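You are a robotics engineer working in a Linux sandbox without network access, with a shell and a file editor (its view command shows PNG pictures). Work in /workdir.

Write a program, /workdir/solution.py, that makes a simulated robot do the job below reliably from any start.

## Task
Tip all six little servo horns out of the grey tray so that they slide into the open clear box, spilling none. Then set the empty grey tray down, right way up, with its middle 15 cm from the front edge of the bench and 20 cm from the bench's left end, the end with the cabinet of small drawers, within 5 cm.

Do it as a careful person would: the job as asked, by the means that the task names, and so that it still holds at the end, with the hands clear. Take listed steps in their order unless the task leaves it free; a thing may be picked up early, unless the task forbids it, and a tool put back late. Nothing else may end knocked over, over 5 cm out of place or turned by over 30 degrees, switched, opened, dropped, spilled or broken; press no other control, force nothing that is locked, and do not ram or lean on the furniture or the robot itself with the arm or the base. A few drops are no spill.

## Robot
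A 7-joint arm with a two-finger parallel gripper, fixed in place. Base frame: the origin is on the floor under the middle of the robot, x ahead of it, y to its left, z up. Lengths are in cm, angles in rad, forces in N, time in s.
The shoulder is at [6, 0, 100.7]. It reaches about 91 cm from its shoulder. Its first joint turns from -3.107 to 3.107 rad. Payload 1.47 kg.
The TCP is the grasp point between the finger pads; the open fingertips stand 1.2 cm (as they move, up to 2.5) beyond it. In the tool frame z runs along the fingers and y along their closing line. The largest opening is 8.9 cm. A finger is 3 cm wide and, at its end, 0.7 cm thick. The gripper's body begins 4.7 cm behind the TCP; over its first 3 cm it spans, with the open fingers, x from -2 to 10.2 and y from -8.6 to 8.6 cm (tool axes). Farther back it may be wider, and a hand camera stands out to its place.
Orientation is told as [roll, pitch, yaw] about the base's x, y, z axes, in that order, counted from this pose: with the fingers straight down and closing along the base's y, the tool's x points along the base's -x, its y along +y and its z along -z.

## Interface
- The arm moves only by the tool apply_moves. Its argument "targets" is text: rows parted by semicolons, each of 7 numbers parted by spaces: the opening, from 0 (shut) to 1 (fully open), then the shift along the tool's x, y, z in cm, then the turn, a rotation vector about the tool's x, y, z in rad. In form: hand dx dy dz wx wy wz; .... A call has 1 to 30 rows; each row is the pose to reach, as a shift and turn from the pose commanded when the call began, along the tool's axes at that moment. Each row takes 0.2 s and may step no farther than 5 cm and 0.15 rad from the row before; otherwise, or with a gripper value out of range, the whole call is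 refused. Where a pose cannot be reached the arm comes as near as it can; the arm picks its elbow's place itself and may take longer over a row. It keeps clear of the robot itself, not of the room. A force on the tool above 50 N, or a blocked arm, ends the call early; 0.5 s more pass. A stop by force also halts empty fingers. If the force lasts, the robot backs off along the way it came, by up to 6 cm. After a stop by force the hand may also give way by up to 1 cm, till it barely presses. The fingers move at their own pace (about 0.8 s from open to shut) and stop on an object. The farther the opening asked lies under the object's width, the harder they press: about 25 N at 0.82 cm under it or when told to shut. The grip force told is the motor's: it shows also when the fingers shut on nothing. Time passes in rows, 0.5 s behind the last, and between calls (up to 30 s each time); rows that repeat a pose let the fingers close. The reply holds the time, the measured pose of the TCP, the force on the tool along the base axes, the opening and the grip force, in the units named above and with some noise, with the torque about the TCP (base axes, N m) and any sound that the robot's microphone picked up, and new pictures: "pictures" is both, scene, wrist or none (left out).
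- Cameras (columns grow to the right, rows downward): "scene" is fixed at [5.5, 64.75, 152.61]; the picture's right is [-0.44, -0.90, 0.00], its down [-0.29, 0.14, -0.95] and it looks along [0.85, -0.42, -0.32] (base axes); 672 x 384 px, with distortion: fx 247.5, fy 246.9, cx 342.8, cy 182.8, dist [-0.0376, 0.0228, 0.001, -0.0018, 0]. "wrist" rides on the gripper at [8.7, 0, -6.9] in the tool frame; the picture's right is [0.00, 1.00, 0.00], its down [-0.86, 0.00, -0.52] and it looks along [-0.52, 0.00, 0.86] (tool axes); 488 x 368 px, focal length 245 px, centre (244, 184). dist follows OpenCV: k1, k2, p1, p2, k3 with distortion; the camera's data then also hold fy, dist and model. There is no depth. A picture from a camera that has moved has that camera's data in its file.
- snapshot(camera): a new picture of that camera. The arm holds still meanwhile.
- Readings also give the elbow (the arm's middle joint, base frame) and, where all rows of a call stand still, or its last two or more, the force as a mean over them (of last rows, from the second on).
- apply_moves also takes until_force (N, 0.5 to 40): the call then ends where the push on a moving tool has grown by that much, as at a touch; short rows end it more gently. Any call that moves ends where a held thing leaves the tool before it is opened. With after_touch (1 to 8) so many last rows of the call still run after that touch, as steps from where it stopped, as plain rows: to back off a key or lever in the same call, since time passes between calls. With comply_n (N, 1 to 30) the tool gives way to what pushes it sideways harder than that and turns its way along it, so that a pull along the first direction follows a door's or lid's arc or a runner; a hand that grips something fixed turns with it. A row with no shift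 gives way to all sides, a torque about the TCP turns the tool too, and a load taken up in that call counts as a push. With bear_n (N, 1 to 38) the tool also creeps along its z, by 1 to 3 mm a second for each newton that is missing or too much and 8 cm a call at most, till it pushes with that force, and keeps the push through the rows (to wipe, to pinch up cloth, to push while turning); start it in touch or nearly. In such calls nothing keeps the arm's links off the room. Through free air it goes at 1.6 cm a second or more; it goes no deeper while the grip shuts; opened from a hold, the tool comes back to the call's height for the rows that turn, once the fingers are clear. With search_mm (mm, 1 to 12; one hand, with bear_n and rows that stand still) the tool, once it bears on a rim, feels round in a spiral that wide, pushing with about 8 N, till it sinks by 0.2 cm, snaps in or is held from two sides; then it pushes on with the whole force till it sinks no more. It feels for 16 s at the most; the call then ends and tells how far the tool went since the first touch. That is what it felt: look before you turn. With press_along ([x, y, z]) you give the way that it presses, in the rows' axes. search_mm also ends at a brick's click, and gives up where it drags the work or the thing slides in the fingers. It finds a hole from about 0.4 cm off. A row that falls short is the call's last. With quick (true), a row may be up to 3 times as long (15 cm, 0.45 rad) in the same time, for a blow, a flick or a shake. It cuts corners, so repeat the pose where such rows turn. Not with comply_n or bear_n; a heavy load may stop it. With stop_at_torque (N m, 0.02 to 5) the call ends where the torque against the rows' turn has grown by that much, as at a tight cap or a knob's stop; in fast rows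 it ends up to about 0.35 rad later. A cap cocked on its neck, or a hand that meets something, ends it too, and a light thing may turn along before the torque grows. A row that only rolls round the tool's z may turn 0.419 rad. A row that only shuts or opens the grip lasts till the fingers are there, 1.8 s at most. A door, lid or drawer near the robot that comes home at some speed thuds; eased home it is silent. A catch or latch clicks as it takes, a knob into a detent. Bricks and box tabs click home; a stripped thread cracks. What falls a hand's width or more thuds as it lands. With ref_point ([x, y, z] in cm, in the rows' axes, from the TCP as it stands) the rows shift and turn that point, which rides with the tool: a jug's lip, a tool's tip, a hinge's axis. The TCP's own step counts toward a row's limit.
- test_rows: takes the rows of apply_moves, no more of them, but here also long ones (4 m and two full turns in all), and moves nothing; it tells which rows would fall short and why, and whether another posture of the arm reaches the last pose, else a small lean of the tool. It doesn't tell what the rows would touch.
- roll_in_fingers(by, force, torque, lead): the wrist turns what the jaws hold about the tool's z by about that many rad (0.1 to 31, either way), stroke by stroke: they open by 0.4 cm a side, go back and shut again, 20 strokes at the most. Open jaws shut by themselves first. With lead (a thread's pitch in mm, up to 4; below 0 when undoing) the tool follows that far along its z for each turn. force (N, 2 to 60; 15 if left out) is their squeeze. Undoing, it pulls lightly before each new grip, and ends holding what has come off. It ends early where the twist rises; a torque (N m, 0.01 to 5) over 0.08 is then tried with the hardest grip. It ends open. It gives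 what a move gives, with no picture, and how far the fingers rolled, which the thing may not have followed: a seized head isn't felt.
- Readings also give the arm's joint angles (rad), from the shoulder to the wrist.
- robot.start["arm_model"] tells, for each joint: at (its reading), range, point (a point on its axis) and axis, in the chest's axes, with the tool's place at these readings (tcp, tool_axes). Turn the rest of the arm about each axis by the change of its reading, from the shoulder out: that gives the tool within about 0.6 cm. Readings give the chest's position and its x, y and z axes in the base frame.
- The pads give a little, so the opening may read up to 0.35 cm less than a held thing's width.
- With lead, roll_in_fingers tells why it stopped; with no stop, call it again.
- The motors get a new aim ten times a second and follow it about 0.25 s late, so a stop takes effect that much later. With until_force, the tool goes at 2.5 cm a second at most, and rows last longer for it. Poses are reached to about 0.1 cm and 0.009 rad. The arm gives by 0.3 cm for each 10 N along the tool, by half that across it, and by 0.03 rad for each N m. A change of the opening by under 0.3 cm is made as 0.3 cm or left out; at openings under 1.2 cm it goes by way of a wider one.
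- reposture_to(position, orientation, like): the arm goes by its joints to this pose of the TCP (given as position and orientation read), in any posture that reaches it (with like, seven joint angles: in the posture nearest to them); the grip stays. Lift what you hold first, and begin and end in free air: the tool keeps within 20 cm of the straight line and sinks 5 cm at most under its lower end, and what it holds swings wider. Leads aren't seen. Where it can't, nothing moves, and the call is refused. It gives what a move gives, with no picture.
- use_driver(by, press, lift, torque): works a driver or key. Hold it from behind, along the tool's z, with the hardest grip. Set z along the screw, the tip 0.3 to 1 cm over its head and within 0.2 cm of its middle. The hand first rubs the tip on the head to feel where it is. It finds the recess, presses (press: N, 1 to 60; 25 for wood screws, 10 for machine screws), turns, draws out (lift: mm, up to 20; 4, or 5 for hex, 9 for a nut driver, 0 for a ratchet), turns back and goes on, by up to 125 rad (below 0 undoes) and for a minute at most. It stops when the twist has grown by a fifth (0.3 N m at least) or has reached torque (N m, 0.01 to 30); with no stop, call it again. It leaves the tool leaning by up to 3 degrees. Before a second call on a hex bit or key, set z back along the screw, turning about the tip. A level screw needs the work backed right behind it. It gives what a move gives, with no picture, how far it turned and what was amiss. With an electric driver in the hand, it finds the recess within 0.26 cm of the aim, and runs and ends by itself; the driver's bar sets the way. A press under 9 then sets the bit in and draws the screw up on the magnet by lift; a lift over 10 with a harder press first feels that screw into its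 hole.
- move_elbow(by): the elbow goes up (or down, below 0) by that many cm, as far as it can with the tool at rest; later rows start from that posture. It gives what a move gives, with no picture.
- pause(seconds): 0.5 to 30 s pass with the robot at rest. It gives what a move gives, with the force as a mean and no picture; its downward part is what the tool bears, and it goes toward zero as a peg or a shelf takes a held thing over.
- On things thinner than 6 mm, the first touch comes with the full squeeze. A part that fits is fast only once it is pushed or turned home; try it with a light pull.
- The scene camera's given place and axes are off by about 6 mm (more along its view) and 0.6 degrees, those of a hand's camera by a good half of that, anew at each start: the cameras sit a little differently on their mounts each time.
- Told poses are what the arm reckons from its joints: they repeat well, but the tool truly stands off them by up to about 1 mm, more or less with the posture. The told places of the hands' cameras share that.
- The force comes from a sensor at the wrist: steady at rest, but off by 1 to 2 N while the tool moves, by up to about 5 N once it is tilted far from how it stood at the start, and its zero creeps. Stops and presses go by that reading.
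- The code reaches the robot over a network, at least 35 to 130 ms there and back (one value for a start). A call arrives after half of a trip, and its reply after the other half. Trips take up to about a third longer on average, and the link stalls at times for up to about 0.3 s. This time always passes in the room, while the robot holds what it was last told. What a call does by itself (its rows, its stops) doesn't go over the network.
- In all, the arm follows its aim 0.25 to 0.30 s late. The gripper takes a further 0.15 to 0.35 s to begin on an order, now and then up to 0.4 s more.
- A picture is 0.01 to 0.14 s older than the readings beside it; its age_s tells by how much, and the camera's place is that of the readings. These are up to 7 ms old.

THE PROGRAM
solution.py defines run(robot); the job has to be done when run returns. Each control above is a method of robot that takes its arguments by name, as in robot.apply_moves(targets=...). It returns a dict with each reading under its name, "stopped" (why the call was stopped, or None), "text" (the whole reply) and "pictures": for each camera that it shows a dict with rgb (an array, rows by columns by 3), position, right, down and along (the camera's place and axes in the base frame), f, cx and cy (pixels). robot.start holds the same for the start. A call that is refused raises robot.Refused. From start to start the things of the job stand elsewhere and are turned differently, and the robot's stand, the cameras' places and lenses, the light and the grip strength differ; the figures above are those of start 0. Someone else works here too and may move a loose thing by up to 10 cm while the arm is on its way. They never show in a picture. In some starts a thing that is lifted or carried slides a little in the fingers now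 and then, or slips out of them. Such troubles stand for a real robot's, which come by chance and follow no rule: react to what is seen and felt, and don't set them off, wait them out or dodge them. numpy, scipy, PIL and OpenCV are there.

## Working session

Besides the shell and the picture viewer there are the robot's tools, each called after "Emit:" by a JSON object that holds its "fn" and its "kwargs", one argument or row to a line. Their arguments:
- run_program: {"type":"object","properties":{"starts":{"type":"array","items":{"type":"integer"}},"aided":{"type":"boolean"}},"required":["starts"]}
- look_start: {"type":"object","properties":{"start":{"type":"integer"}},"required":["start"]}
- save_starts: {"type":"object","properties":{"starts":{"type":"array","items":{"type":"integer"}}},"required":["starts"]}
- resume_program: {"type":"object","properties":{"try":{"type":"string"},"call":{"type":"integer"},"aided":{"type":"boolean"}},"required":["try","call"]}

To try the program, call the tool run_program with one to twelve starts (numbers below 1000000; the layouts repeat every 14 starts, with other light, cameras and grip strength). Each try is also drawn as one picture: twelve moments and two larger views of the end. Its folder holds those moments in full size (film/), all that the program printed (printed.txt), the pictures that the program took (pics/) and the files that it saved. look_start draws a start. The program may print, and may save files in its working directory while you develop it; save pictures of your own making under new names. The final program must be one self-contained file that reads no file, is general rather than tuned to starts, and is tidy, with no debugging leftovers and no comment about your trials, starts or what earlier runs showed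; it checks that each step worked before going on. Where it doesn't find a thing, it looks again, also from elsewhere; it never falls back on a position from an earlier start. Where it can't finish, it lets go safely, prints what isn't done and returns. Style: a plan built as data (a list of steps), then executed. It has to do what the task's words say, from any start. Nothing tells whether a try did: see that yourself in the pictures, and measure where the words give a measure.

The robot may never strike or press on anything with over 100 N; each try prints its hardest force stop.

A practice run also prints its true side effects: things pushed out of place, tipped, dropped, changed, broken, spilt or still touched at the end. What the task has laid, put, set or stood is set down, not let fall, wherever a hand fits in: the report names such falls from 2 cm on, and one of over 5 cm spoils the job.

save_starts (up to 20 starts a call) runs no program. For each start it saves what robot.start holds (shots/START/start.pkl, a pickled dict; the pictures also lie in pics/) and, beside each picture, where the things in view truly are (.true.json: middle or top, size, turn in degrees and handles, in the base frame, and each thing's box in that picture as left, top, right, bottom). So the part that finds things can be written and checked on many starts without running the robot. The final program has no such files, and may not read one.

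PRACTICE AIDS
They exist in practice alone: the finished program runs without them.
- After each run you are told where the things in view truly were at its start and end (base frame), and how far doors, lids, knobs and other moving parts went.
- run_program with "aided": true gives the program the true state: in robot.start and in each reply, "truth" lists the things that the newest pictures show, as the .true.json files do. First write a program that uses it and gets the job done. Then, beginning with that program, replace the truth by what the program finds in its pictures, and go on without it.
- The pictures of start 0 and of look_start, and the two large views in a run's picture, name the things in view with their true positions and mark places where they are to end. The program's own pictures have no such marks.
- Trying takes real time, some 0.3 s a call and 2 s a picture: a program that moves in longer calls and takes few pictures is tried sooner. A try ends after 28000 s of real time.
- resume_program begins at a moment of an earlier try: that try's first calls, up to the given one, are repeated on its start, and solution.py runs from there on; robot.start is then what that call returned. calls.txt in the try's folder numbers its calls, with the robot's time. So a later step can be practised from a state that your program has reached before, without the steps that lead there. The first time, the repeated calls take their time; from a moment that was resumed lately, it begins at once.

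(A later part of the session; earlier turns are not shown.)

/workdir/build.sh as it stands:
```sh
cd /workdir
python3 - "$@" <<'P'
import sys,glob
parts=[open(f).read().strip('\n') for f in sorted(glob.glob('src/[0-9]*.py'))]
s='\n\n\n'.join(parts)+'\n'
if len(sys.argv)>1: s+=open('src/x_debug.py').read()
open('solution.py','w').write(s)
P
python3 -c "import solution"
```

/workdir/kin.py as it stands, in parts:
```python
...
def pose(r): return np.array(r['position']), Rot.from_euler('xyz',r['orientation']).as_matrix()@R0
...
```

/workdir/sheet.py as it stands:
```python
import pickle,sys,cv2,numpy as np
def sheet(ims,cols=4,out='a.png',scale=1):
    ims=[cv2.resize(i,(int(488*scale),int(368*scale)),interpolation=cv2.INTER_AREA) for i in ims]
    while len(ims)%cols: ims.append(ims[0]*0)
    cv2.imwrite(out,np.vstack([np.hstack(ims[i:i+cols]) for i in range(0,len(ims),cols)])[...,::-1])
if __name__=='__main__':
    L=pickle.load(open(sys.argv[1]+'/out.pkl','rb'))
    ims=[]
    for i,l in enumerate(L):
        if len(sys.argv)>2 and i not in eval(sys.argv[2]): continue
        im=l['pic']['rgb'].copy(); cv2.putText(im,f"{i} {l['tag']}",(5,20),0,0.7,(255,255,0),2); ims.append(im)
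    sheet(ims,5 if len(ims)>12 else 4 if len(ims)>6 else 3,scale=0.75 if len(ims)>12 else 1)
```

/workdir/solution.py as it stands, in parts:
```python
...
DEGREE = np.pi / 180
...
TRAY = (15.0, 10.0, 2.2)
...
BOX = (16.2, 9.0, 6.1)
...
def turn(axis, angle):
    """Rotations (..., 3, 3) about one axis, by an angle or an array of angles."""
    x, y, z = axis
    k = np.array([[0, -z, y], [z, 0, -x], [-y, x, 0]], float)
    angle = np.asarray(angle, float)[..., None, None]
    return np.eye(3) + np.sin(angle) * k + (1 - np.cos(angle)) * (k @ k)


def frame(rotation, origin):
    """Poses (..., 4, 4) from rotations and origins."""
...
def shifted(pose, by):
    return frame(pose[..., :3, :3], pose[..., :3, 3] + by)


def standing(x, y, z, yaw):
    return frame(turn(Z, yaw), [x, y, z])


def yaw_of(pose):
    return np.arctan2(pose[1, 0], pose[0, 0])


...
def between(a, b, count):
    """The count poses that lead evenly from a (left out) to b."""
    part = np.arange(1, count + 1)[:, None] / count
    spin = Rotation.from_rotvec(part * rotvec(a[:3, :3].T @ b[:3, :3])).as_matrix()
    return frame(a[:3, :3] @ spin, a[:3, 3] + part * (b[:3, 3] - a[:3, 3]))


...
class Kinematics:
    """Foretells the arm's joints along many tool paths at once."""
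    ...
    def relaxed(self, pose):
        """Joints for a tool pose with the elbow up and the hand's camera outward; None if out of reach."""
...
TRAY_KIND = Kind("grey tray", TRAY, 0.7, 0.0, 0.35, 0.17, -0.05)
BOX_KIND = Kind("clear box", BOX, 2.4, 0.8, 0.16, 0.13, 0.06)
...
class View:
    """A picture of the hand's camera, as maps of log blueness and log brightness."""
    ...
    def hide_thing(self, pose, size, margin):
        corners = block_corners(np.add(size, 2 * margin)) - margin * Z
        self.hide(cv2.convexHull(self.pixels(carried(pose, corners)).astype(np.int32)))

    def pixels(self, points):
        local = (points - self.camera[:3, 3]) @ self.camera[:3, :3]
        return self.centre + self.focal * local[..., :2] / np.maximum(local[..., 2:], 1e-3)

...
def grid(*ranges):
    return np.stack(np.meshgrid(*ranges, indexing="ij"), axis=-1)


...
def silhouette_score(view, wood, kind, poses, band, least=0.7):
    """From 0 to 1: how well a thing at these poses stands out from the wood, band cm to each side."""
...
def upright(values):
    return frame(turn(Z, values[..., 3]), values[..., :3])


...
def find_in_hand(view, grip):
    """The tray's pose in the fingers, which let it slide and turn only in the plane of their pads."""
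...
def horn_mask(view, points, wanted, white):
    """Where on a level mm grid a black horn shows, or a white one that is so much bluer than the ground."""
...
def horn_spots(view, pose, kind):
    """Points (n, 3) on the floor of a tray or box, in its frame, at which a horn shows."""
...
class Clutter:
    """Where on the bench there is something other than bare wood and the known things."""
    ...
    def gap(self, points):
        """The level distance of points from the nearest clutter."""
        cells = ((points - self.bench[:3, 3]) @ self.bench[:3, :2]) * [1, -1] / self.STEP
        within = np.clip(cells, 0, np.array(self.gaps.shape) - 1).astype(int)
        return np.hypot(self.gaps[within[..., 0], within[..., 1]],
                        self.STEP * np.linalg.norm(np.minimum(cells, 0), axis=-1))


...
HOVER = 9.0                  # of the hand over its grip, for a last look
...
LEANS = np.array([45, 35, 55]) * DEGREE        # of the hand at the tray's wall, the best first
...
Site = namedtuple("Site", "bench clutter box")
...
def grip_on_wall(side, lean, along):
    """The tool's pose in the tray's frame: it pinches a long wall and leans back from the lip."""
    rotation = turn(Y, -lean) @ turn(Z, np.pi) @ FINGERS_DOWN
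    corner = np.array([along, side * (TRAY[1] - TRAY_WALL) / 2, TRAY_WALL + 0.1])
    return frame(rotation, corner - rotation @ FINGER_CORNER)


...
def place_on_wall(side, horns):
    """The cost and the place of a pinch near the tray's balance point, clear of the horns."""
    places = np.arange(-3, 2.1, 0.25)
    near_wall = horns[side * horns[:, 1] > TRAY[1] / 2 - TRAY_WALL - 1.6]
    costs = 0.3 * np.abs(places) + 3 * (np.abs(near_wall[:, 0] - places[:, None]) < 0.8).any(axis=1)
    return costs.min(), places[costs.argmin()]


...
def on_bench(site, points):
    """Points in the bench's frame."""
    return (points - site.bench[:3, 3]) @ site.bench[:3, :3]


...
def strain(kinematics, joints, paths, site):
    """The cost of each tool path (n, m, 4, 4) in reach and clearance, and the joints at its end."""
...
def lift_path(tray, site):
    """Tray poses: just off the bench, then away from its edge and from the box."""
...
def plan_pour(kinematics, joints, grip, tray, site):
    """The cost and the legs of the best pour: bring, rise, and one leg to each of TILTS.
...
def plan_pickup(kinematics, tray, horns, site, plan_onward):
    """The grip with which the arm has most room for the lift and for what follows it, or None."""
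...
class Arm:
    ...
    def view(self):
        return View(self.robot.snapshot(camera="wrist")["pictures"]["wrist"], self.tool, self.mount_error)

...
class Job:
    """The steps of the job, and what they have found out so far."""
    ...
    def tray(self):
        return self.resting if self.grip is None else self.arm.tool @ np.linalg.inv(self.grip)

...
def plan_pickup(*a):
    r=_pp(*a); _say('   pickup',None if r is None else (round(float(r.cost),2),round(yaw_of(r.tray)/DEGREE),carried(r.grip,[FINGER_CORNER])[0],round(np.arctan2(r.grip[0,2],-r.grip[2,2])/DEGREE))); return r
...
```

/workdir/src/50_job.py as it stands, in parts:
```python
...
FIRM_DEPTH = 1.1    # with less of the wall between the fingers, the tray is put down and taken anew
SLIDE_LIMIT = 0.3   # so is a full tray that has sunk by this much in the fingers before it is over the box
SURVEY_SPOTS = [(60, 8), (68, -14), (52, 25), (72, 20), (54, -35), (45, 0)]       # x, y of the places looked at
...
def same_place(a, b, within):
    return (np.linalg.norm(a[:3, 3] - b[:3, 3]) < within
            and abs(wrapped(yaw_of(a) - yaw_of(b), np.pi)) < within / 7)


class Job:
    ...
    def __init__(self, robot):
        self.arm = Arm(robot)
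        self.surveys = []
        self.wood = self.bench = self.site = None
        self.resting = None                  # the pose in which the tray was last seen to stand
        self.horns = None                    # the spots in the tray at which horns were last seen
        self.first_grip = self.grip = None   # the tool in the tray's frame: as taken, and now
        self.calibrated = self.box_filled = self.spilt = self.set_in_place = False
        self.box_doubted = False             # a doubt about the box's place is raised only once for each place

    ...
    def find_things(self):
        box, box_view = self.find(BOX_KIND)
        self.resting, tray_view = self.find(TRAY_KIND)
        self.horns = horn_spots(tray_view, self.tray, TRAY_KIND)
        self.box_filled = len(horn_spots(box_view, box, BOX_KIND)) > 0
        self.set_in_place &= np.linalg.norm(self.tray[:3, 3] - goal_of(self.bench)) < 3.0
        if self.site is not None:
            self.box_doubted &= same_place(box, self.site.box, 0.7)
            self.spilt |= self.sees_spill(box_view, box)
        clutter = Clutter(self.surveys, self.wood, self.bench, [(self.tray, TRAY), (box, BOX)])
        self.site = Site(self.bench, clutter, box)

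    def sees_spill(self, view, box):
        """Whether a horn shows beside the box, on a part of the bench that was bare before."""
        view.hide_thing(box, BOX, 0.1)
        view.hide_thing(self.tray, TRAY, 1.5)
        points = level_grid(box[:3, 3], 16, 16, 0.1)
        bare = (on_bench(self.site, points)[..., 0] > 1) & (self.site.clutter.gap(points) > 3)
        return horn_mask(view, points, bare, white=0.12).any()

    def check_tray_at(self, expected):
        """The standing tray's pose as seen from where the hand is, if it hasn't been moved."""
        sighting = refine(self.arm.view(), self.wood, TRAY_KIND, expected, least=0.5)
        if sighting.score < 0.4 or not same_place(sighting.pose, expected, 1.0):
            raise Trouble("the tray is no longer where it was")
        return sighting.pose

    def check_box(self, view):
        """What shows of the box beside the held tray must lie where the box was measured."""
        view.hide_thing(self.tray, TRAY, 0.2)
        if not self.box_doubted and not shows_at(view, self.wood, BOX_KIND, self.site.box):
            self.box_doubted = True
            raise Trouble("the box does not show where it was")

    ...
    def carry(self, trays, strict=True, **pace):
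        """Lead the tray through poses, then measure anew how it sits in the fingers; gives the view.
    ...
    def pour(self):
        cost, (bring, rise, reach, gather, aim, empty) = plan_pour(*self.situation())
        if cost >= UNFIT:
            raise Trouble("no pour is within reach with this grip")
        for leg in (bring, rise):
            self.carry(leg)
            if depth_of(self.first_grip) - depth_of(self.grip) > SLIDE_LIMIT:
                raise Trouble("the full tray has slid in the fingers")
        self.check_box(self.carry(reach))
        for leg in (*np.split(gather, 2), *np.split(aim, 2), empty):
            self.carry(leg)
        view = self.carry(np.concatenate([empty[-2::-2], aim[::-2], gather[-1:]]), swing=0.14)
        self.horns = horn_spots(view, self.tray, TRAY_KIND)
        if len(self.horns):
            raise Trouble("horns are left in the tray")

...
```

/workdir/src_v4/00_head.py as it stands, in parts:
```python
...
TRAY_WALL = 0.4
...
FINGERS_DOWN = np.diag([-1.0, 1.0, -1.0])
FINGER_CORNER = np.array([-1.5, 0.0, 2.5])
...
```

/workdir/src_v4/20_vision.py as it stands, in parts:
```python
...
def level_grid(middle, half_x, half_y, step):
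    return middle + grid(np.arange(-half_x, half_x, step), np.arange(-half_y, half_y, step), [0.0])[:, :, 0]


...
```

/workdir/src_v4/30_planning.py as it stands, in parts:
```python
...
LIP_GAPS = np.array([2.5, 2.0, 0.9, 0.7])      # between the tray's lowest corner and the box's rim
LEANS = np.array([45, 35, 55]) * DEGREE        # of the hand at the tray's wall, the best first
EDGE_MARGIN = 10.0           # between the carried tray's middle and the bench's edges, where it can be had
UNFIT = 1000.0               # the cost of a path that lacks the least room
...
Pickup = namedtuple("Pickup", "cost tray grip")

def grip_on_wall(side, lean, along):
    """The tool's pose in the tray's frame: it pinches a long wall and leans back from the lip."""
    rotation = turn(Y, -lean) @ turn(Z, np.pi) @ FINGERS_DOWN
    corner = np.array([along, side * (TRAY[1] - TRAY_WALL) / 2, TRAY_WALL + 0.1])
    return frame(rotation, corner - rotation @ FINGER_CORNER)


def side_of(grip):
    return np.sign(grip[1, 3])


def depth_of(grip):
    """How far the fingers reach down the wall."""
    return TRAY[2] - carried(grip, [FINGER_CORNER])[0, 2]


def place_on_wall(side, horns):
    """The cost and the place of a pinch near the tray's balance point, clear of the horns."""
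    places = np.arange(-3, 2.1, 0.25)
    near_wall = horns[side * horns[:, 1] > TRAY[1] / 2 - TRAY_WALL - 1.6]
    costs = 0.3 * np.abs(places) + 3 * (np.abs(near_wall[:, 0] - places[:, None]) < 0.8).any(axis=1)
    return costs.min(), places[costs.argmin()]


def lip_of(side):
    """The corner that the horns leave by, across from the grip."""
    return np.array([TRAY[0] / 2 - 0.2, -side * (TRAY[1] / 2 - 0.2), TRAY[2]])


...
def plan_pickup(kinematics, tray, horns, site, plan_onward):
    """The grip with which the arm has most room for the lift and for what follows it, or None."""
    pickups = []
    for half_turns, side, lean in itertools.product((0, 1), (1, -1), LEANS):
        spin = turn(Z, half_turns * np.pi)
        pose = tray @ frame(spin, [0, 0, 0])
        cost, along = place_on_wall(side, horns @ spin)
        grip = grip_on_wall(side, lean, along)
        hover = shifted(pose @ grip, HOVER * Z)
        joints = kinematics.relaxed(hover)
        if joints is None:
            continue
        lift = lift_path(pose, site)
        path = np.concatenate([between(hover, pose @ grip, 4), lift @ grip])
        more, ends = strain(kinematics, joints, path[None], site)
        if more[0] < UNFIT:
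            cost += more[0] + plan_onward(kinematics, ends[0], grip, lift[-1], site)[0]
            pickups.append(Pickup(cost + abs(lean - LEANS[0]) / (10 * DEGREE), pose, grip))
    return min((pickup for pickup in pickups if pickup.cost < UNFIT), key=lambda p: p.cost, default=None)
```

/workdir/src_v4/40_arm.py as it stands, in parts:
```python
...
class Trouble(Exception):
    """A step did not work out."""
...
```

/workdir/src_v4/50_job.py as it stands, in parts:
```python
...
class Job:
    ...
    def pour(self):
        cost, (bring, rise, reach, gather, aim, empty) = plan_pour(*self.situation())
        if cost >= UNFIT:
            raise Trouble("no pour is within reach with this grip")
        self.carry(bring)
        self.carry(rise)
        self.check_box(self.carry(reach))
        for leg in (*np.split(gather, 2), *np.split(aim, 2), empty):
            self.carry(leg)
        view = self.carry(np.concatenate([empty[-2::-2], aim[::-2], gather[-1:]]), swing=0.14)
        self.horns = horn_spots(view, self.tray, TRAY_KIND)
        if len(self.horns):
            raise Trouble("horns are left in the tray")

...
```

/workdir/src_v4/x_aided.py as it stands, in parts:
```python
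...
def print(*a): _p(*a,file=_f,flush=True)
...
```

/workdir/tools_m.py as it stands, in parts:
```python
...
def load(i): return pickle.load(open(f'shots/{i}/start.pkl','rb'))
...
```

```bash
cd /workdir && cat > t_nogrip.py <<'P'
import pickle,numpy as np,cv2,solution as S
from solution import *
np.set_printoptions(precision=2,suppress=True,linewidth=170)
L=pickle.load(open('runs/017_start58/out.pkl','rb'))
import glob
st=pickle.load(open(sorted(glob.glob('shots/*/start.pkl'))[0],'rb'))
print(sorted(glob.glob('shots/*'))[:30])
st=pickle.load(open('shots/2/start.pkl','rb'))
K=Kinematics(st)
V=lambda l:View(l['pic'],l['tool'],l['mount'])
l=L[18]; bench=l['bench']; wood=l['wood']
box=standing(70.65,-15.46,79.82,118.5*DEGREE); tray=standing(76.84,-2.98,79.82,119.5*DEGREE)
cl=Clutter([V(L[15]),V(L[16])],wood,bench,[(tray,TRAY),(box,BOX)])
site=Site(bench,cl,box)
horns=horn_spots(V(l),tray,TRAY_KIND)
import itertools
_sf=S.shortfall; LOG=[]
def sf(room,least,ample):
    r=_sf(room,least,ample); LOG.append(room.reshape(len(room),-1).min(1).max()); return r
S.shortfall=sf
for half,side,lean in itertools.product((0,1),(1,-1),LEANS):
    spin=turn(Z,half*np.pi); pose=tray@frame(spin,[0,0,0]); c,along=place_on_wall(side,horns@spin)
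    grip=grip_on_wall(side,lean,along); hover=shifted(pose@grip,HOVER*Z); j=K.relaxed(hover)
    if j is None: print(half,side,round(lean/DEGREE),'no relaxed'); continue
    lift=lift_path(pose,site); path=np.concatenate([between(hover,pose@grip,4),lift@grip]); LOG.clear()
    more,ends=strain(K,j,path[None],site); a=np.array(LOG); LOG.clear()
    print(half,side,round(lean/DEGREE),more,a,plan_pour(K,ends[0],grip,lift[-1],site)[0],np.array(LOG))
cv2.imwrite('b.png',cv2.resize(np.clip(cl.gaps*20,0,255).astype(np.uint8)[::-1],None,fx=4,fy=4,interpolation=0))
P
OMP_NUM_THREADS=1 python3 t_nogrip.py; python3 sheet.py runs/017_start58 "[14,15,17,18,104,105]"
```

```text
['shots/0', 'shots/1', 'shots/10', 'shots/11', 'shots/12', 'shots/13', 'shots/2', 'shots/3', 'shots/4', 'shots/5', 'shots/6', 'shots/7', 'shots/8', 'shots/9']
0 1 45 no relaxed
0 1 35 no relaxed
0 1 55 no relaxed
0 -1 45 no relaxed
0 -1 35 no relaxed
0 -1 55 no relaxed
1 1 45 [1014.65] [ 3.1  -1.29  7.08 60.51  0.97  2.74 -0.14 -0.  ] 1020.8451265352601 [ 4.78 -1.24  7.15 58.76  0.99  2.9  -0.11 -0.  ]
1 1 35 [1014.55] [ 3.46 -1.16  6.64 61.55  0.89  1.54 -0.19 -0.01] 1020.4782001432802 [ 5.02 -1.04  7.21 61.15  0.91  1.69 -0.11 -0.  ]
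1 1 55 [1017.33] [ 2.6  -1.5   7.16 59.89  0.96  3.42 -0.12 -0.  ] 1021.2978942707475 [ 4.28 -1.29  7.2  59.45  0.98  3.6  -0.11 -0.  ]
1 -1 45 [1017.59] [ 3.1   6.58 -1.18 51.99  1.2  10.93 -0.09 -0.  ] 1035.323686847146 [ 4.78  6.64 -1.05 54.05  1.24  6.21 -0.15 -0.  ]
1 -1 35 [1015.08] [ 3.46  6.78 -0.91 52.89  1.33  9.93 -0.1  -0.  ] 1036.0104197483759 [ 5.02  6.86 -0.75 54.91  1.19  4.91 -0.19 -0.  ]
1 -1 55 [1019.36] [ 2.6   6.54 -1.28 51.57  0.95 11.39 -0.08 -0.  ] 1035.6983241618718 [ 4.28  6.58 -1.26 53.67  1.03  7.81 -0.16 -0.  ]
```

View /workdir/a.png

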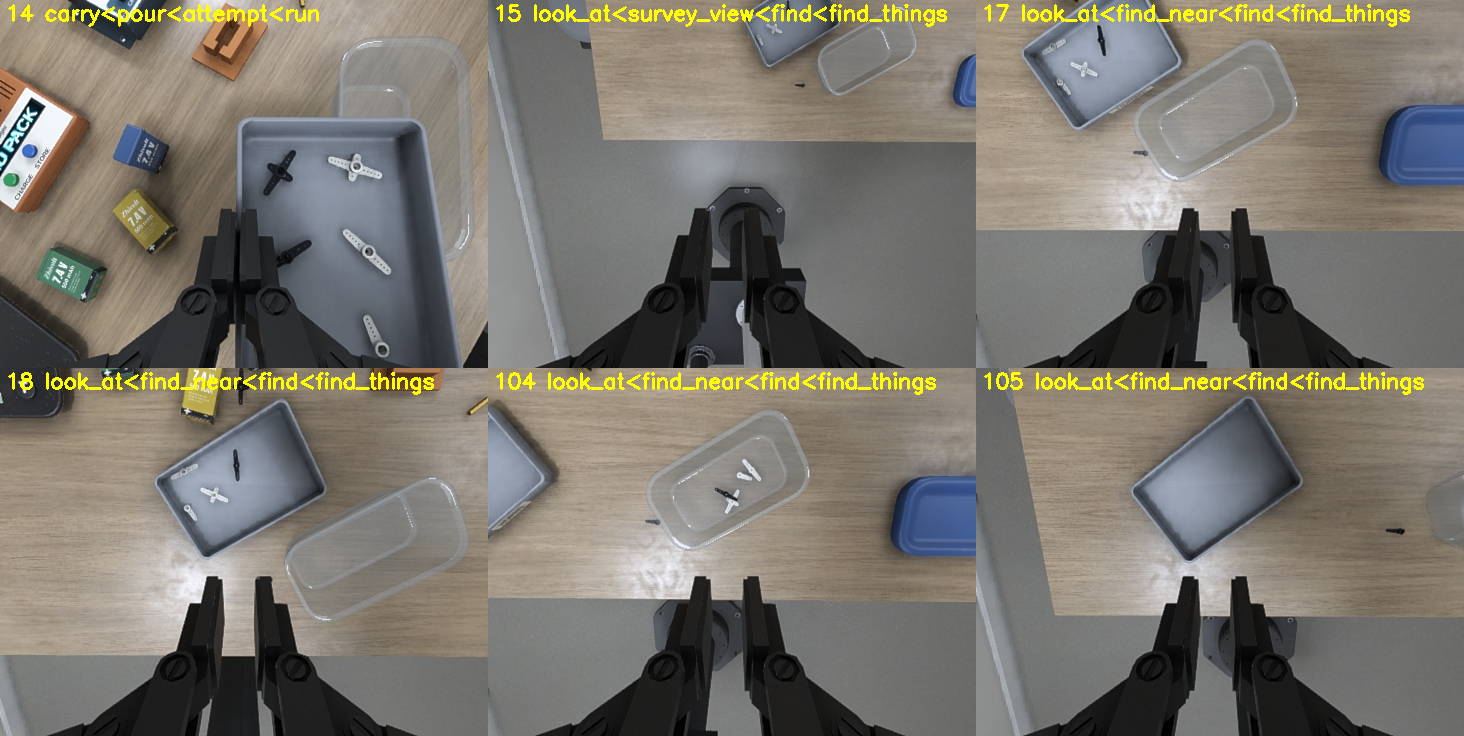

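```bash
cd /workdir && cat > t_boxvis.py <<'P'
import pickle,glob,numpy as np,solution as S
from solution import *
np.set_printoptions(precision=2,suppress=True,linewidth=170)
def score(view,wood,pose):
    offsets = grid([-0.3, 0, 0.3], [-0.3, 0, 0.3], [0.0], [-0.03, 0, 0.03]).reshape(-1, 4)
    return silhouette_score(view, wood, BOX_KIND, upright(np.r_[pose[:3, 3], yaw_of(pose)] + offsets), 0.4, least=0.15).max()
for r in sorted(glob.glob('runs/01[67]_*')):
    L=pickle.load(open(r+'/out.pkl','rb'))
    idx=[i for i,l in enumerate(L) if l['tag'].startswith('carry<pour')]
    runs=np.split(idx,np.where(np.diff(idx)>1)[0]+1); idx=max(runs,key=len)[:5]; out=[]
    for i in idx:
        l=L[i]; v=View(l['pic'],l['tool'],l['mount']); tray=find_in_hand(v,l['first_grip']).pose; v.hide_thing(tray,TRAY,0.2)
        wrong=max(score(v,l['wood'],shifted(l['box'],2.0*np.array(d))) for d in ([1,0,0],[-1,0,0],[0,1,0],[0,-1,0]))
        out.append(f"{score(v,l['wood'],l['box']):.2f}/{wrong:.2f} t{l['reading']['time_s']-L[idx[0]]['reading']['time_s']:.1f}")
    print(r[5:],' | '.join(out))
P
OMP_NUM_THREADS=1 python3 t_boxvis.py
```

```text
016_start40 0.78/0.58 t0.0 | 0.80/0.71 t1.6 | 0.91/0.93 t4.1 | 0.91/0.87 t6.5 | 0.91/0.79 t9.0
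016_start41 0.62/0.39 t0.0 | 0.75/0.56 t1.2 | 0.89/0.69 t3.1 | 0.94/0.82 t5.5 | 0.89/0.69 t7.8
016_start56 0.67/0.39 t0.0 | 0.82/0.31 t1.6 | 0.89/0.46 t3.4 | 0.93/0.25 t5.8 | 0.91/0.23 t8.4
016_start57 0.58/0.41 t0.0 | 0.64/0.53 t1.3 | 0.89/0.56 t3.8 | 0.91/0.52 t6.3 | 0.86/0.53 t8.8
016_start58 0.51/0.41 t0.0 | 0.58/0.51 t1.3 | 0.87/0.22 t3.9 | 0.95/0.36 t6.4 | 0.85/0.32 t8.8
016_start59 0.63/0.53 t0.0 | 0.84/0.50 t1.3 | 0.90/0.57 t3.0 | 0.94/0.60 t5.4 | 0.87/0.62 t7.8
016_start60 0.74/0.60 t0.0 | 0.87/0.84 t1.4 | 0.90/0.66 t4.0 | 0.94/0.92 t6.3 | 0.90/0.80 t8.5
016_start61 0.30/0.21 t0.0 | 0.41/0.43 t1.4 | 0.79/0.49 t3.2 | 0.90/0.60 t5.7 | 0.85/0.46 t8.1
016_start62 0.79/0.44 t0.0 | 0.70/0.38 t1.3 | 0.91/0.20 t3.9 | 0.88/0.13 t6.3 | 0.95/0.32 t8.6
016_start63 0.89/0.39 t0.0 | 0.89/0.25 t1.4 | 0.77/0.10 t4.9 | 0.94/0.42 t7.3 | 0.92/0.37 t9.7
016_start64 0.33/0.38 t0.0 | 0.49/0.44 t1.3 | 0.55/0.36 t3.0 | 0.90/0.58 t5.2 | 0.94/0.68 t7.7
016_start67 0.38/0.50 t0.0 | 0.65/0.69 t1.5 | 0.92/0.69 t3.3 | 0.87/0.75 t5.7 | 0.95/0.68 t8.1
017_start41 0.67/0.42 t0.0 | 0.79/0.43 t1.4 | 0.82/0.67 t3.3 | 0.94/0.70 t5.7 | 0.87/0.59 t8.0
017_start58 0.63/0.55 t0.0 | 0.87/0.53 t1.6 | 0.88/0.27 t3.6 | 0.95/0.55 t5.9 | 0.85/0.52 t8.2
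017_start68 0.84/0.61 t0.0 | 0.84/0.77 t1.4 | 0.89/0.92 t3.9 | 0.91/0.89 t6.3 | 0.90/0.78 t8.6
017_start69 0.69/0.37 t0.0 | 0.78/0.45 t1.3 | 0.83/0.64 t3.0 | 0.94/0.62 t5.5 | 0.90/0.62 t7.9
017_start70 0.46/0.70 t0.0 | 0.00/0.06 t1.3 | 0.92/0.20 t3.8 | 0.94/0.50 t7.5 | 0.93/0.18 t11.0
017_start71 0.34/0.34 t0.0 | 0.60/0.39 t1.5 | 0.87/0.56 t3.9 | 0.90/0.53 t6.2 | 0.85/0.51 t8.4
017_start72 0.67/0.44 t0.0 | 0.64/0.55 t1.5 | 0.87/0.34 t4.3 | 0.88/0.28 t6.7 | 0.83/0.49 t9.2
017_start73 0.71/0.53 t0.0 | 0.83/0.51 t1.4 | 0.91/0.63 t3.1 | 0.95/0.57 t6.2 | 0.83/0.52 t8.5
017_start74 0.75/0.57 t0.0 | 0.88/0.84 t1.5 | 0.91/0.62 t5.0 | 0.93/0.83 t7.6 | 0.88/0.74 t10.1
017_start75 0.17/0.23 t0.0 | 0.54/0.54 t1.2 | 0.80/0.52 t2.9 | 0.93/0.53 t5.1 | 0.93/0.56 t7.3
017_start76 0.82/0.60 t0.0 | 0.89/0.61 t1.2 | 0.94/0.27 t3.0 | 0.92/0.58 t5.2 | 0.81/0.36 t7.4
017_start77 0.87/0.38 t0.0 | 0.87/0.22 t1.4 | 0.74/0.10 t4.6 | 0.94/0.35 t6.9 | 0.93/0.24 t9.1
```

```bash
cd /workdir && python3 - <<'P'
p='src/30_planning.py'; s=open(p).read()
old=s[s.index('def grip_on_wall'):s.index('def side_of')]
new='''def grips_on_wall(side, lean):
    """Tool poses in the tray's frame, one for each of PINCH_PLACES on a long wall, leaning back from the lip."""
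    rotation = turn(Y, -lean) @ turn(Z, np.pi) @ FINGERS_DOWN
    corners = PINCH_PLACES[:, None] * X + [0, side * (TRAY[1] - TRAY_WALL) / 2, TRAY_WALL + 0.1]
    return frame(rotation, corners - rotation @ FINGER_CORNER)


'''
s=s.replace(old,new)
old=s[s.index('def place_on_wall'):s.index('def lip_of')]
new='''def pinch_costs(side, horns):
    """The cost of each of PINCH_PLACES: least near the tray's balance point and clear of the horns."""
    near_wall = horns[side * horns[:, 1] > TRAY[1] / 2 - TRAY_WALL - 1.6]
    return 0.3 * np.abs(PINCH_PLACES) + 3 * (np.abs(near_wall[:, 0] - PINCH_PLACES[:, None]) < 0.8).any(axis=1)


'''
s=s.replace(old,new)
s=s.replace('''LEANS = np.array([45, 35, 55]) * DEGREE        # of the hand at the tray's wall, the best first
''','''LEANS = np.array([45, 35, 55, 25]) * DEGREE    # of the hand at the tray's wall, the best first
PINCH_PLACES = np.arange(-4, 3.1, 0.25)        # along that wall, from its middle
''')
old=s[s.index('        cost, along = place_on_wall'):s.index('    return min((pickup for')]
new='''        grips, costs = grips_on_wall(side, lean), pinch_costs(side, horns @ spin)
        hover = shifted(pose, HOVER * Z)
        joints = kinematics.relaxed(hover @ grips[costs.argmin()])
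        if joints is None:
            continue
        lift = lift_path(pose, site)
        path = np.concatenate([[hover], between(hover, pose, 4), lift])
        strains, ends = strain(kinematics, joints, path @ grips[:, None], site)
        costs += strains + abs(lean - LEANS[0]) / (10 * DEGREE)
        best = costs.argmin()
        if costs[best] < UNFIT:
            onward, _ = plan_onward(kinematics, ends[best], grips[best], lift[-1], site)
            pickups.append(Pickup(costs[best] + onward, pose, grips[best]))
'''
s=s.replace(old,new)
open(p,'w').write(s)

p='src/50_job.py'; s=open(p).read()
old=s[s.index('        for leg in (bring, rise):'):s.index('            self.carry(leg)\n        view = self.carry(np.concatenate([empty')]
new='''        self.carry(bring)
        if depth_of(self.first_grip) - depth_of(self.grip) > SLIDE_LIMIT:
            raise Trouble("the full tray has slid in the fingers")
        self.check_box(self.carry(np.concatenate([rise, reach, gather])))
        for leg in (*np.split(aim, 2), empty):
'''
s=s.replace(old,new)
s=s.replace("so is a full tray that has sunk by this much in the fingers before it is over the box","so is a full tray that has sunk by this much before it is raised over the box")
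s=s.replace('''        if self.site is not None:
            self.box_doubted &= same_place(box, self.site.box, 0.7)
            self.spilt |= self.sees_spill(box_view, box)
        clutter = Clutter(self.surveys, self.wood, self.bench, [(self.tray, TRAY), (box, BOX)])
''','''        clutter = Clutter(self.surveys, self.wood, self.bench, [(self.tray, TRAY), (box, BOX)])
        if self.site is not None:
            self.box_doubted &= same_place(box, self.site.box, 0.7)
            self.spilt |= any(self.sees_spill(view, box) for view in (box_view, tray_view, *self.surveys))
''')
s=s.replace("points = level_grid(box[:3, 3], 16, 16, 0.1)","points = level_grid(box[:3, 3], 18, 22, 0.1)")
open(p,'w').write(s)
P
bash build.sh dbg; cat t_spill.py; cat t_diag.py; nproc
```

```text
import sys,glob,pickle,numpy as np,cv2
import solution as S
from solution import *
from scipy import ndimage
from sheet import sheet
np.set_printoptions(precision=1,suppress=True,linewidth=190)
def stray(view,wood,site,tray):
    view.hide_thing(tray,TRAY,1.5); view.hide_thing(site.box,BOX,0.1)
    points=level_grid(site.box[:3,3],16,16,0.1)
    free=(on_bench(site,points)[...,0]>1)&(site.clutter.gap(points)>3)
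    m=horn_mask(view,points,free,0.12)
    parts,_=ndimage.label(m); n=np.bincount(parts.ravel())
    return points[m],sorted(n[1:])[::-1][:6]
ims=[]
for r in sorted(sum([glob.glob(a) for a in sys.argv[1:]],[])):
    L=pickle.load(open(r+'/out.pkl','rb'))
    box=L[-1]['box']; wood=L[-1]['wood']; bench=L[-1]['bench']
    near=[l for l in L if 'find_near' in l['tag'] and 'calibr' not in l['tag']]
    def isbox(l):
        v=S.View(l['pic'],l['tool'],l['mount']); return np.linalg.norm(v.camera[:3,3]-box[:3,3])>30.5 and np.linalg.norm(v.pixels(box[:3,3])-[244,112])<25
    B=[l for l in near if isbox(l)]
    def tr(l):
        t=[t for t in l['truth'] if t['name']=='horn tray'][0]; return S.standing(*t['centre'][:2],bench[2,3],np.radians(t['yaw']))
    cl=S.Clutter([S.View(x['pic'],x['tool']) for x in L[:2]],wood,bench,[(tr(L[2]),S.TRAY),(box,S.BOX)])
    site=S.Site(bench,cl,box)
    v=S.View(B[-1]['pic'],B[-1]['tool'],B[-1]['mount'])
    P,n=stray(v,wood,site,tr(L[-1]))
    print(r[5:],len(P),[int(x) for x in n],end=' | ')
    if len(P) or r[5:8] in('011','012'):
        im=B[-1]['pic']['rgb'].copy()
        for p in v.pixels(P)[::6]: cv2.circle(im,tuple(int(x) for x in p),0,(255,0,0),1)
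        cv2.putText(im,r[5:],(5,20),0,0.6,(255,255,0),2)
        ims+=[im]
if ims: sheet(ims[:12],4)
import sys,numpy as np,time
import solution as S
from t_plan2 import setup,R
from multiprocessing import Pool
np.set_printoptions(precision=1,suppress=True,linewidth=190)
S._say=lambda *a:None
def desc(K,p,site):
    q=K.relaxed(S.shifted(p.tray@p.grip,S.HOVER*S.Z)); lift=S.lift_path(p.tray,site)
    q=K.follow(q,(np.concatenate([p.tray[None],lift])@p.grip)[None])[0][0,-1]
    c,legs=S.plan_pour(K,q,p.grip,lift[-1],site); side=S.side_of(p.grip)
    h=S.state_of(side,legs[-1][-1])[3]; f=S.state_of(side,legs[2][-1])[3]
    P=np.concatenate(legs); st=S.strain(K,q,(P@p.grip)[None],site)[0][0]
    q=K.follow(q,(np.concatenate(legs[:4])@p.grip)[None])[0][0,-1]
    c2,l2=S.plan_to_goal(K,q,p.grip,legs[3][-1],site)
    d=lambda a,b:np.linalg.norm(a[:2,3]-b[:2,3])
    ln=lambda P:np.linalg.norm(np.diff(P[:,:3,3],axis=0),axis=1).sum()
    return f"len {ln(np.concatenate([legs[1][-1:],legs[2],legs[3]])):4.1f} {ln(np.concatenate([legs[1][-1:],*legs[2:]])):4.1f} strain {st:4.1f} skew {np.degrees(S.wrapped(h-S.yaw_of(site.box)-np.pi/2,np.pi)):3.0f} head {np.degrees(f):4.0f}>{np.degrees(h):4.0f} low {d(lift[-1],legs[0][-1]):4.1f} high {d(legs[1][-1],legs[2][-1]):4.1f} edge {S.on_bench(site,P[:,:3,3])[:,0].min():4.1f} place {c2:.1f} lean {np.degrees(np.arctan2(p.grip[0,2],-p.grip[2,2])):.0f}"
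def one(r):
    K,tray,site=setup(r); t=time.process_time()
    p=S.plan_pickup(K,tray,np.zeros((0,3)),site,S.plan_pour); t=time.process_time()-t
    return f"{int(r.split('start')[1])%14:2d} {t:.1f}s "+('None' if p is None else f"{p.cost:4.1f} "+desc(K,p,site))
if __name__=='__main__':
    with Pool(2) as p: print('\n'.join(p.map(one,R)))
2
```

```bash
cd /workdir && OMP_NUM_THREADS=1 python3 t_diag.py; cat > t_nogrip2.py <<'P'
import pickle,numpy as np,cv2,time,solution as S
from solution import *
np.set_printoptions(precision=2,suppress=True,linewidth=170)
S._say=print
L=pickle.load(open('runs/017_start58/out.pkl','rb'))
K=Kinematics(pickle.load(open('shots/2/start.pkl','rb')))
V=lambda l:View(l['pic'],l['tool'],l['mount'])
l=L[18]; bench=l['bench']; wood=l['wood']
box=standing(70.65,-15.46,79.82,118.5*DEGREE); tray=standing(76.84,-2.98,79.82,119.5*DEGREE)
site=Site(bench,Clutter([V(L[15]),V(L[16])],wood,bench,[(tray,TRAY),(box,BOX)]),box)
t=time.time(); S.plan_pickup(K,tray,horn_spots(V(l),tray,TRAY_KIND),site,plan_pour); print(time.time()-t)
S.plan_pickup(K,tray,np.zeros((0,3)),site,plan_to_goal)
P
OMP_NUM_THREADS=1 python3 t_nogrip2.py
```

```text
 0 6.7s 15.0 len 12.1 22.4 strain  0.0 skew -45 head  -93>-107 low  3.1 high  6.5 edge 13.7 place 2.5 lean 55
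 1 1.9s  9.1 len 11.2 21.5 strain  0.0 skew   0 head  -90> -82 low  3.1 high  5.7 edge  6.6 place 2.9 lean 45
 2 3.6s  9.6 len 14.2 26.4 strain  0.0 skew   0 head  -88>-151 low  1.1 high  8.1 edge 11.7 place 1.8 lean 45
 3 6.2s 10.0 len 10.9 21.3 strain  0.2 skew -30 head  -84>-101 low  3.7 high  5.3 edge 11.9 place 1.6 lean 45
 4 4.6s 12.5 len 18.3 31.5 strain  0.0 skew  15 head  -98> 178 low  1.8 high 11.8 edge 13.3 place 1.8 lean 45
 5 2.4s 12.1 len 10.2 20.5 strain  0.9 skew -30 head  -99>-120 low  1.0 high  4.4 edge 13.9 place 1.1 lean 25
 6 5.7s  9.5 len 16.9 27.4 strain  0.0 skew   0 head -115>-150 low  3.8 high 10.5 edge 10.4 place 1.8 lean 45
 7 5.5s 12.6 len 17.7 30.0 strain  0.0 skew  15 head -121> 161 low  2.4 high 11.4 edge  7.5 place 2.1 lean 45
 8 3.2s 13.0 len 14.5 25.2 strain  0.0 skew  15 head -125>-165 low  6.7 high  7.9 edge  2.7 place 2.1 lean 45
 9 3.2s 10.9 len 14.1 26.8 strain  0.0 skew  15 head  -84>-156 low  5.3 high  7.9 edge 13.0 place 1.3 lean 35
10 4.4s 12.9 len 16.8 29.8 strain  0.5 skew  15 head  -78>-170 low  1.6 high 10.2 edge 15.6 place 1.1 lean 25
11 3.4s 13.9 len 13.2 23.6 strain  1.0 skew -30 head  -81>-129 low 11.8 high  6.1 edge  8.8 place 1.8 lean 25
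12 5.5s 10.9 len 16.1 27.6 strain  0.0 skew  15 head  -99>-158 low  0.7 high 10.2 edge 10.6 place 1.6 lean 35
13 4.0s 12.0 len 11.6 22.0 strain  0.0 skew -30 head  -80>-105 low  8.8 high  5.6 edge 16.4 place 2.5 lean 55
   pickup (11.58, -61, array([-4. ,  4.8,  0.5]), 45)
2.7238500118255615
   pickup (4.7, -61, array([-4. ,  4.8,  0.5]), 45)
```

```bash
cd /workdir && cat > t_spill2.py <<'P'
# replay the spill check of every find_things after the first, with the site of the one before
import sys,glob,pickle,re,time,numpy as np
import solution as S
from solution import *
from multiprocessing import Pool
def one(r):
    try: L=pickle.load(open(r+'/out.pkl','rb')); T=open(r+'/log.txt').read().split('\n')
    except Exception: return r+' -'
    wood=L[-1]['wood']; bench=L[-1]['bench']; V=lambda i:View(L[i]['pic'],L[i]['tool'],L[i]['mount'])
    site=None; near=[]; out=[]
    for t in T:
        m=re.match(r'(\d+) find_near t \S+ \[\s*(\S+)\s+(\S+)\s+(\S+?)\s*\] (\S+)',t)
        if m: near.append((int(m[1])-1,standing(float(m[2]),float(m[3]),float(m[4]),float(m[5])*DEGREE)))
        if re.match(r'\d+ find_things t',t):
            (ib,box),(it,tray)=near[-2:]
            sv=[i for i in range(it) if 'survey' in L[i]['tag']][-2:]
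            j=Job.__new__(Job); j.grip=None; j.resting=tray; j.site=site
            cl=Clutter([V(i) for i in sv],wood,bench,[(tray,TRAY),(box,BOX)])
            if site is not None and len(out)<4: out.append(''.join('X' if j.sees_spill(V(i),box) else '.' for i in (ib,it,*sv)))
            site=Site(bench,cl,box)
    return r[5:]+' '+' '.join(out)
if __name__=='__main__':
    R=sorted(sum([glob.glob(a) for a in sys.argv[1:]],[])); t=time.time()
    with Pool(2) as p: res=p.map(one,R)
    print(' | '.join(res)); print(time.time()-t)
P
OMP_NUM_THREADS=1 python3 t_spill2.py 'runs/01[367]_*'
```

```text
013_start40 .... .... .... .... | 013_start41 ...X | 013_start42 .... | 013_start43 .... | 013_start44 .... | 013_start45 ..XX | 013_start46 ...X | 013_start47 .... .... .... | 013_start48 .... | 013_start49 .... | 013_start50 .... | 013_start51 .... | 016_start40 .... | 016_start41 ...X ...X ...X ...X | 016_start56 .... | 016_start57 .... | 016_start58 XXXX XXXX XXXX | 016_start59 ..XX | 016_start60 .... .... .... | 016_start61 .... | 016_start62 .... | 016_start63 .... | 016_start64 .... .... .... .... | 016_start67 .... | 017_start41 ...X | 017_start58 ..X. ..X. .... ..X. | 017_start68 .... .... .... | 017_start69 ...X | 017_start70 .... .... | 017_start71 .... | 017_start72 .... | 017_start73 ..XX | 017_start74 ...X ...X ...X | 017_start75 ...X | 017_start76 .... | 017_start77 ....
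66.0489284992218
```

```bash
cd /workdir && cat > t_spill3.py <<'P'
import sys,glob,pickle,re,time,numpy as np,cv2
import solution as S
from solution import *
from sheet import sheet
ims=[]
_hm=S.horn_mask; LAST=[None]
def hm(view,points,wanted,white):
    m=_hm(view,points,wanted,white); LAST[0]=view.pixels(points[m]); return m
S.horn_mask=hm
for r in sys.argv[1:]:
    L=pickle.load(open(r+'/out.pkl','rb')); T=open(r+'/log.txt').read().split('\n')
    wood=L[-1]['wood']; bench=L[-1]['bench']; V=lambda i:View(L[i]['pic'],L[i]['tool'],L[i]['mount'])
    site=None; near=[]; n=0
    for t in T:
        m=re.match(r'(\d+) find_near t \S+ \[\s*(\S+)\s+(\S+)\s+(\S+?)\s*\] (\S+)',t)
        if m: near.append((int(m[1])-1,standing(float(m[2]),float(m[3]),float(m[4]),float(m[5])*DEGREE)))
        if re.match(r'\d+ find_things t',t) and n<2:
            n+=1
            (ib,box),(it,tray)=near[-2:]
            sv=[i for i in range(it) if 'survey' in L[i]['tag']][-2:]
            j=Job.__new__(Job); j.grip=None; j.resting=tray; j.site=site
            cl=Clutter([V(i) for i in sv],wood,bench,[(tray,TRAY),(box,BOX)])
            if site is not None:
                for i in (ib,it,*sv):
                    if j.sees_spill(V(i),box):
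                        im=L[i]['pic']['rgb'].copy()
                        for p in LAST[0][::20]: cv2.circle(im,tuple(int(x) for x in p),7,(255,0,0),1)
                        cv2.putText(im,r[5:]+f' {len(LAST[0])}',(5,360),0,0.6,(255,255,0),2); ims.append(im)
            site=Site(bench,cl,box)
sheet(ims[:9],3)
P
OMP_NUM_THREADS=1 python3 t_spill3.py runs/013_start45 runs/013_start46 runs/017_start41 runs/017_start74 runs/017_start75
```

```text
(no output)
```

View /workdir/a.png

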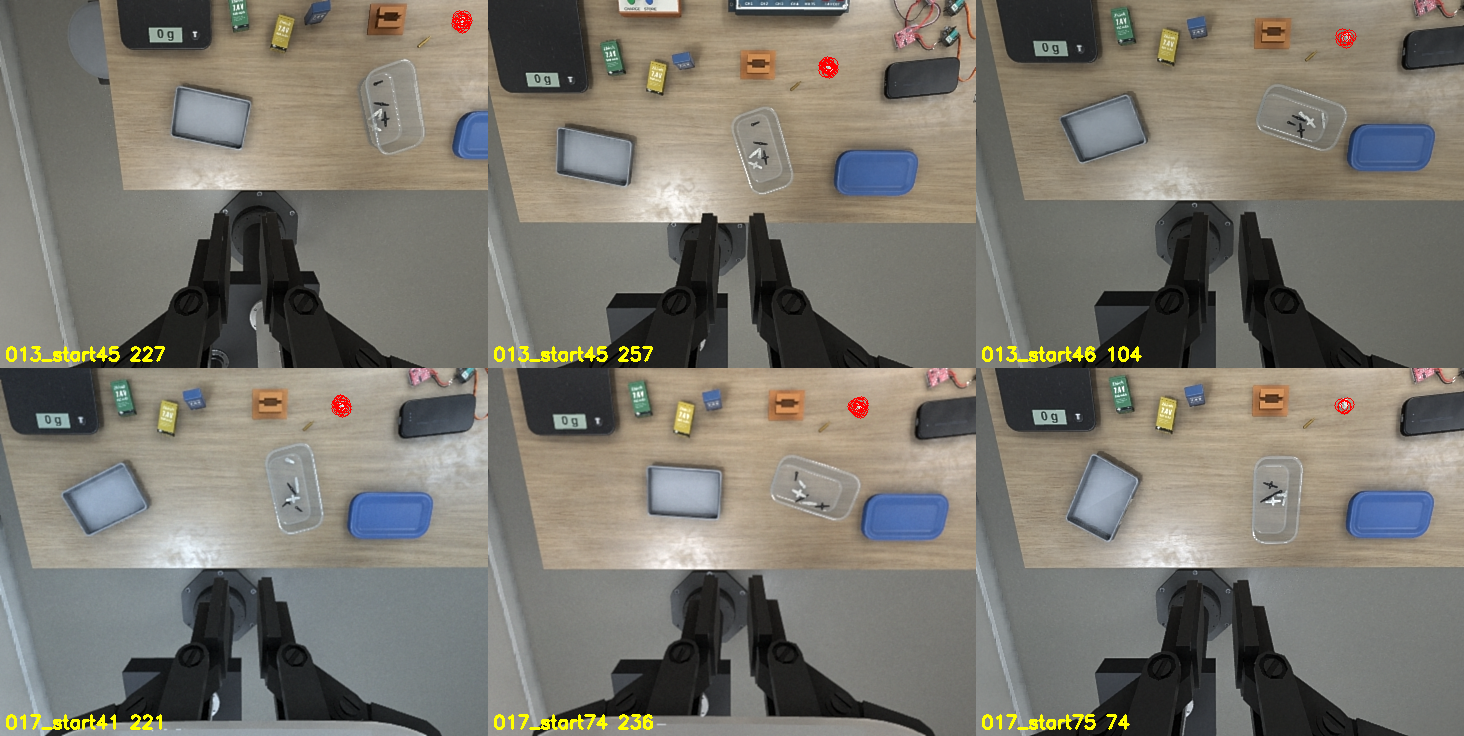

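```bash
cd /workdir && python3 - <<'P'
p='src/50_job.py'; s=open(p).read()
old=s[s.index('        clutter = Clutter(self.surveys'):s.index('    def check_tray_at')]
new='''        site = Site(self.bench, Clutter(self.surveys, self.wood, self.bench, [(self.tray, TRAY), (box, BOX)]), box)
        self.site, before = site, self.site or site
        self.box_doubted &= same_place(box, before.box, 0.7)
        self.look_for_spill([box_view, tray_view, *self.surveys], before.clutter)

    def look_for_spill(self, views, clutter):
        """A spilt horn is a speck on the bare bench round the box that was not there at first."""
        points = level_grid(self.site.box[:3, 3], 18, 22, 0.1)
        bare = (on_bench(self.site, points)[..., 0] > 1) & (clutter.gap(points) > 3)
        for view in views:
            view.hide_thing(self.site.box, BOX, 0.1)
            view.hide_thing(self.tray, TRAY, 1.5)
        specks = points[np.any([horn_mask(view, points, bare, white=0.12) for view in views], axis=0)]
        if self.first_specks is None:
            self.first_specks = specks
        gaps = np.linalg.norm(specks[:, None] - self.first_specks, axis=-1)
        self.spilt |= (gaps > 2).all(axis=1).any()

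'''
s=s.replace(old,new)
s=s.replace('''        self.first_grip = self.grip = None   # the tool''','''        self.first_specks = None             # the spots on the bench that looked like horns from the outset
        self.first_grip = self.grip = None   # the tool''')
open(p,'w').write(s)
P
bash build.sh dbg
cat > t_spill2.py <<'P'
import sys,glob,pickle,re,time,numpy as np
import solution as S
from solution import *
from multiprocessing import Pool
def one(r):
    try: L=pickle.load(open(r+'/out.pkl','rb')); T=open(r+'/log.txt').read().split('\n')
    except Exception: return r+' -'
    wood=L[-1]['wood']; bench=L[-1]['bench']; V=lambda i:View(L[i]['pic'],L[i]['tool'],L[i]['mount'])
    near=[]; out=[]; j=Job.__new__(Job); j.grip=None; j.site=None; j.first_specks=None
    for t in T:
        m=re.match(r'(\d+) find_near t \S+ \[\s*(\S+)\s+(\S+)\s+(\S+?)\s*\] (\S+)',t)
        if m: near.append((int(m[1])-1,standing(float(m[2]),float(m[3]),float(m[4]),float(m[5])*DEGREE)))
        if re.match(r'\d+ find_things t',t) and len(out)<6:
            (ib,box),(it,tray)=near[-2:]
            sv=[i for i in range(it) if 'survey' in L[i]['tag']][-2:]
            j.resting=tray; j.spilt=False
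            site=Site(bench,Clutter([V(i) for i in sv],wood,bench,[(tray,TRAY),(box,BOX)]),box)
            j.site,before=site,j.site or site
            j.look_for_spill([V(i) for i in (ib,it,*sv)],before.clutter); out.append('X' if j.spilt else '.')
    return r[5:]+' '+''.join(out)
if __name__=='__main__':
    R=sorted(sum([glob.glob(a) for a in sys.argv[1:]],[])); t=time.time()
    with Pool(2) as p: res=p.map(one,R)
    print(' | '.join(res)); print(time.time()-t)
P
OMP_NUM_THREADS=1 python3 t_spill2.py 'runs/009_*' 'runs/01[0-7]_*'
```

```text
009_start11 ... | 009_start14 ... | 009_start18 ... | 009_start22 .... | 009_start23 .. | 009_start24 .. | 009_start25 .. | 009_start26 .. | 009_start27 .. | 009_start28 ... | 009_start29 .. | 009_start4 .... | 010_start30 ... | 010_start31 .. | 010_start32 ... | 010_start33 .. | 010_start34 .. | 010_start35 ... | 011_start36 ... | 011_start37 .X | 011_start38 .X | 012_start37 .X | 012_start39 ..X | 013_start40 ..... | 013_start41 .. | 013_start42 .. | 013_start43 .. | 013_start44 .. | 013_start45 .. | 013_start46 .. | 013_start47 .... | 013_start48 .. | 013_start49 .. | 013_start50 .. | 013_start51 .. | runs/014_start41 - | runs/015_start41 - | 016_start40 .. | 016_start41 ...... | 016_start56 .. | 016_start57 .. | 016_start58 .XXX | 016_start59 .. | 016_start60 .... | 016_start61 .. | 016_start62 .. | 016_start63 .. | 016_start64 ..... | 016_start67 .. | 017_start41 .. | 017_start58 .XX.XX | 017_start68 .... | 017_start69 .. | 017_start70 ... | 017_start71 .. | 017_start72 .. | 017_start73 .. | 017_start74 .... | 017_start75 .. | 017_start76 .. | 017_start77 ..
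173.75945806503296
```

```bash
cd /workdir && cat > t_truthspill.py <<'P'
import pickle,sys,glob,numpy as np,solution as S
for r in sorted(sum([glob.glob(a) for a in sys.argv[1:]],[])):
    L=pickle.load(open(r+'/out.pkl','rb'))
    low={tuple(np.round(t['centre'],0)) for l in L[-5:] for t in l['truth'] if 'servo horn' in t['name'] and t['centre'][2]<80.35}
    print(r[5:],len(low),end=' | ')
P
python3 t_truthspill.py 'runs/01[12]_*' 'runs/01[67]_*'
```

```text
011_start36 0 | 011_start37 1 | 011_start38 1 | 012_start37 5 | 012_start39 6 | 016_start40 0 | 016_start41 0 | 016_start56 0 | 016_start57 0 | 016_start58 2 | 016_start59 0 | 016_start60 0 | 016_start61 0 | 016_start62 0 | 016_start63 0 | 016_start64 0 | 016_start67 0 | 017_start41 0 | 017_start58 2 | 017_start68 0 | 017_start69 0 | 017_start70 0 | 017_start71 0 | 017_start72 0 | 017_start73 0 | 017_start74 0 | 017_start75 0 | 017_start76 0 | 017_start77 0 | 
```

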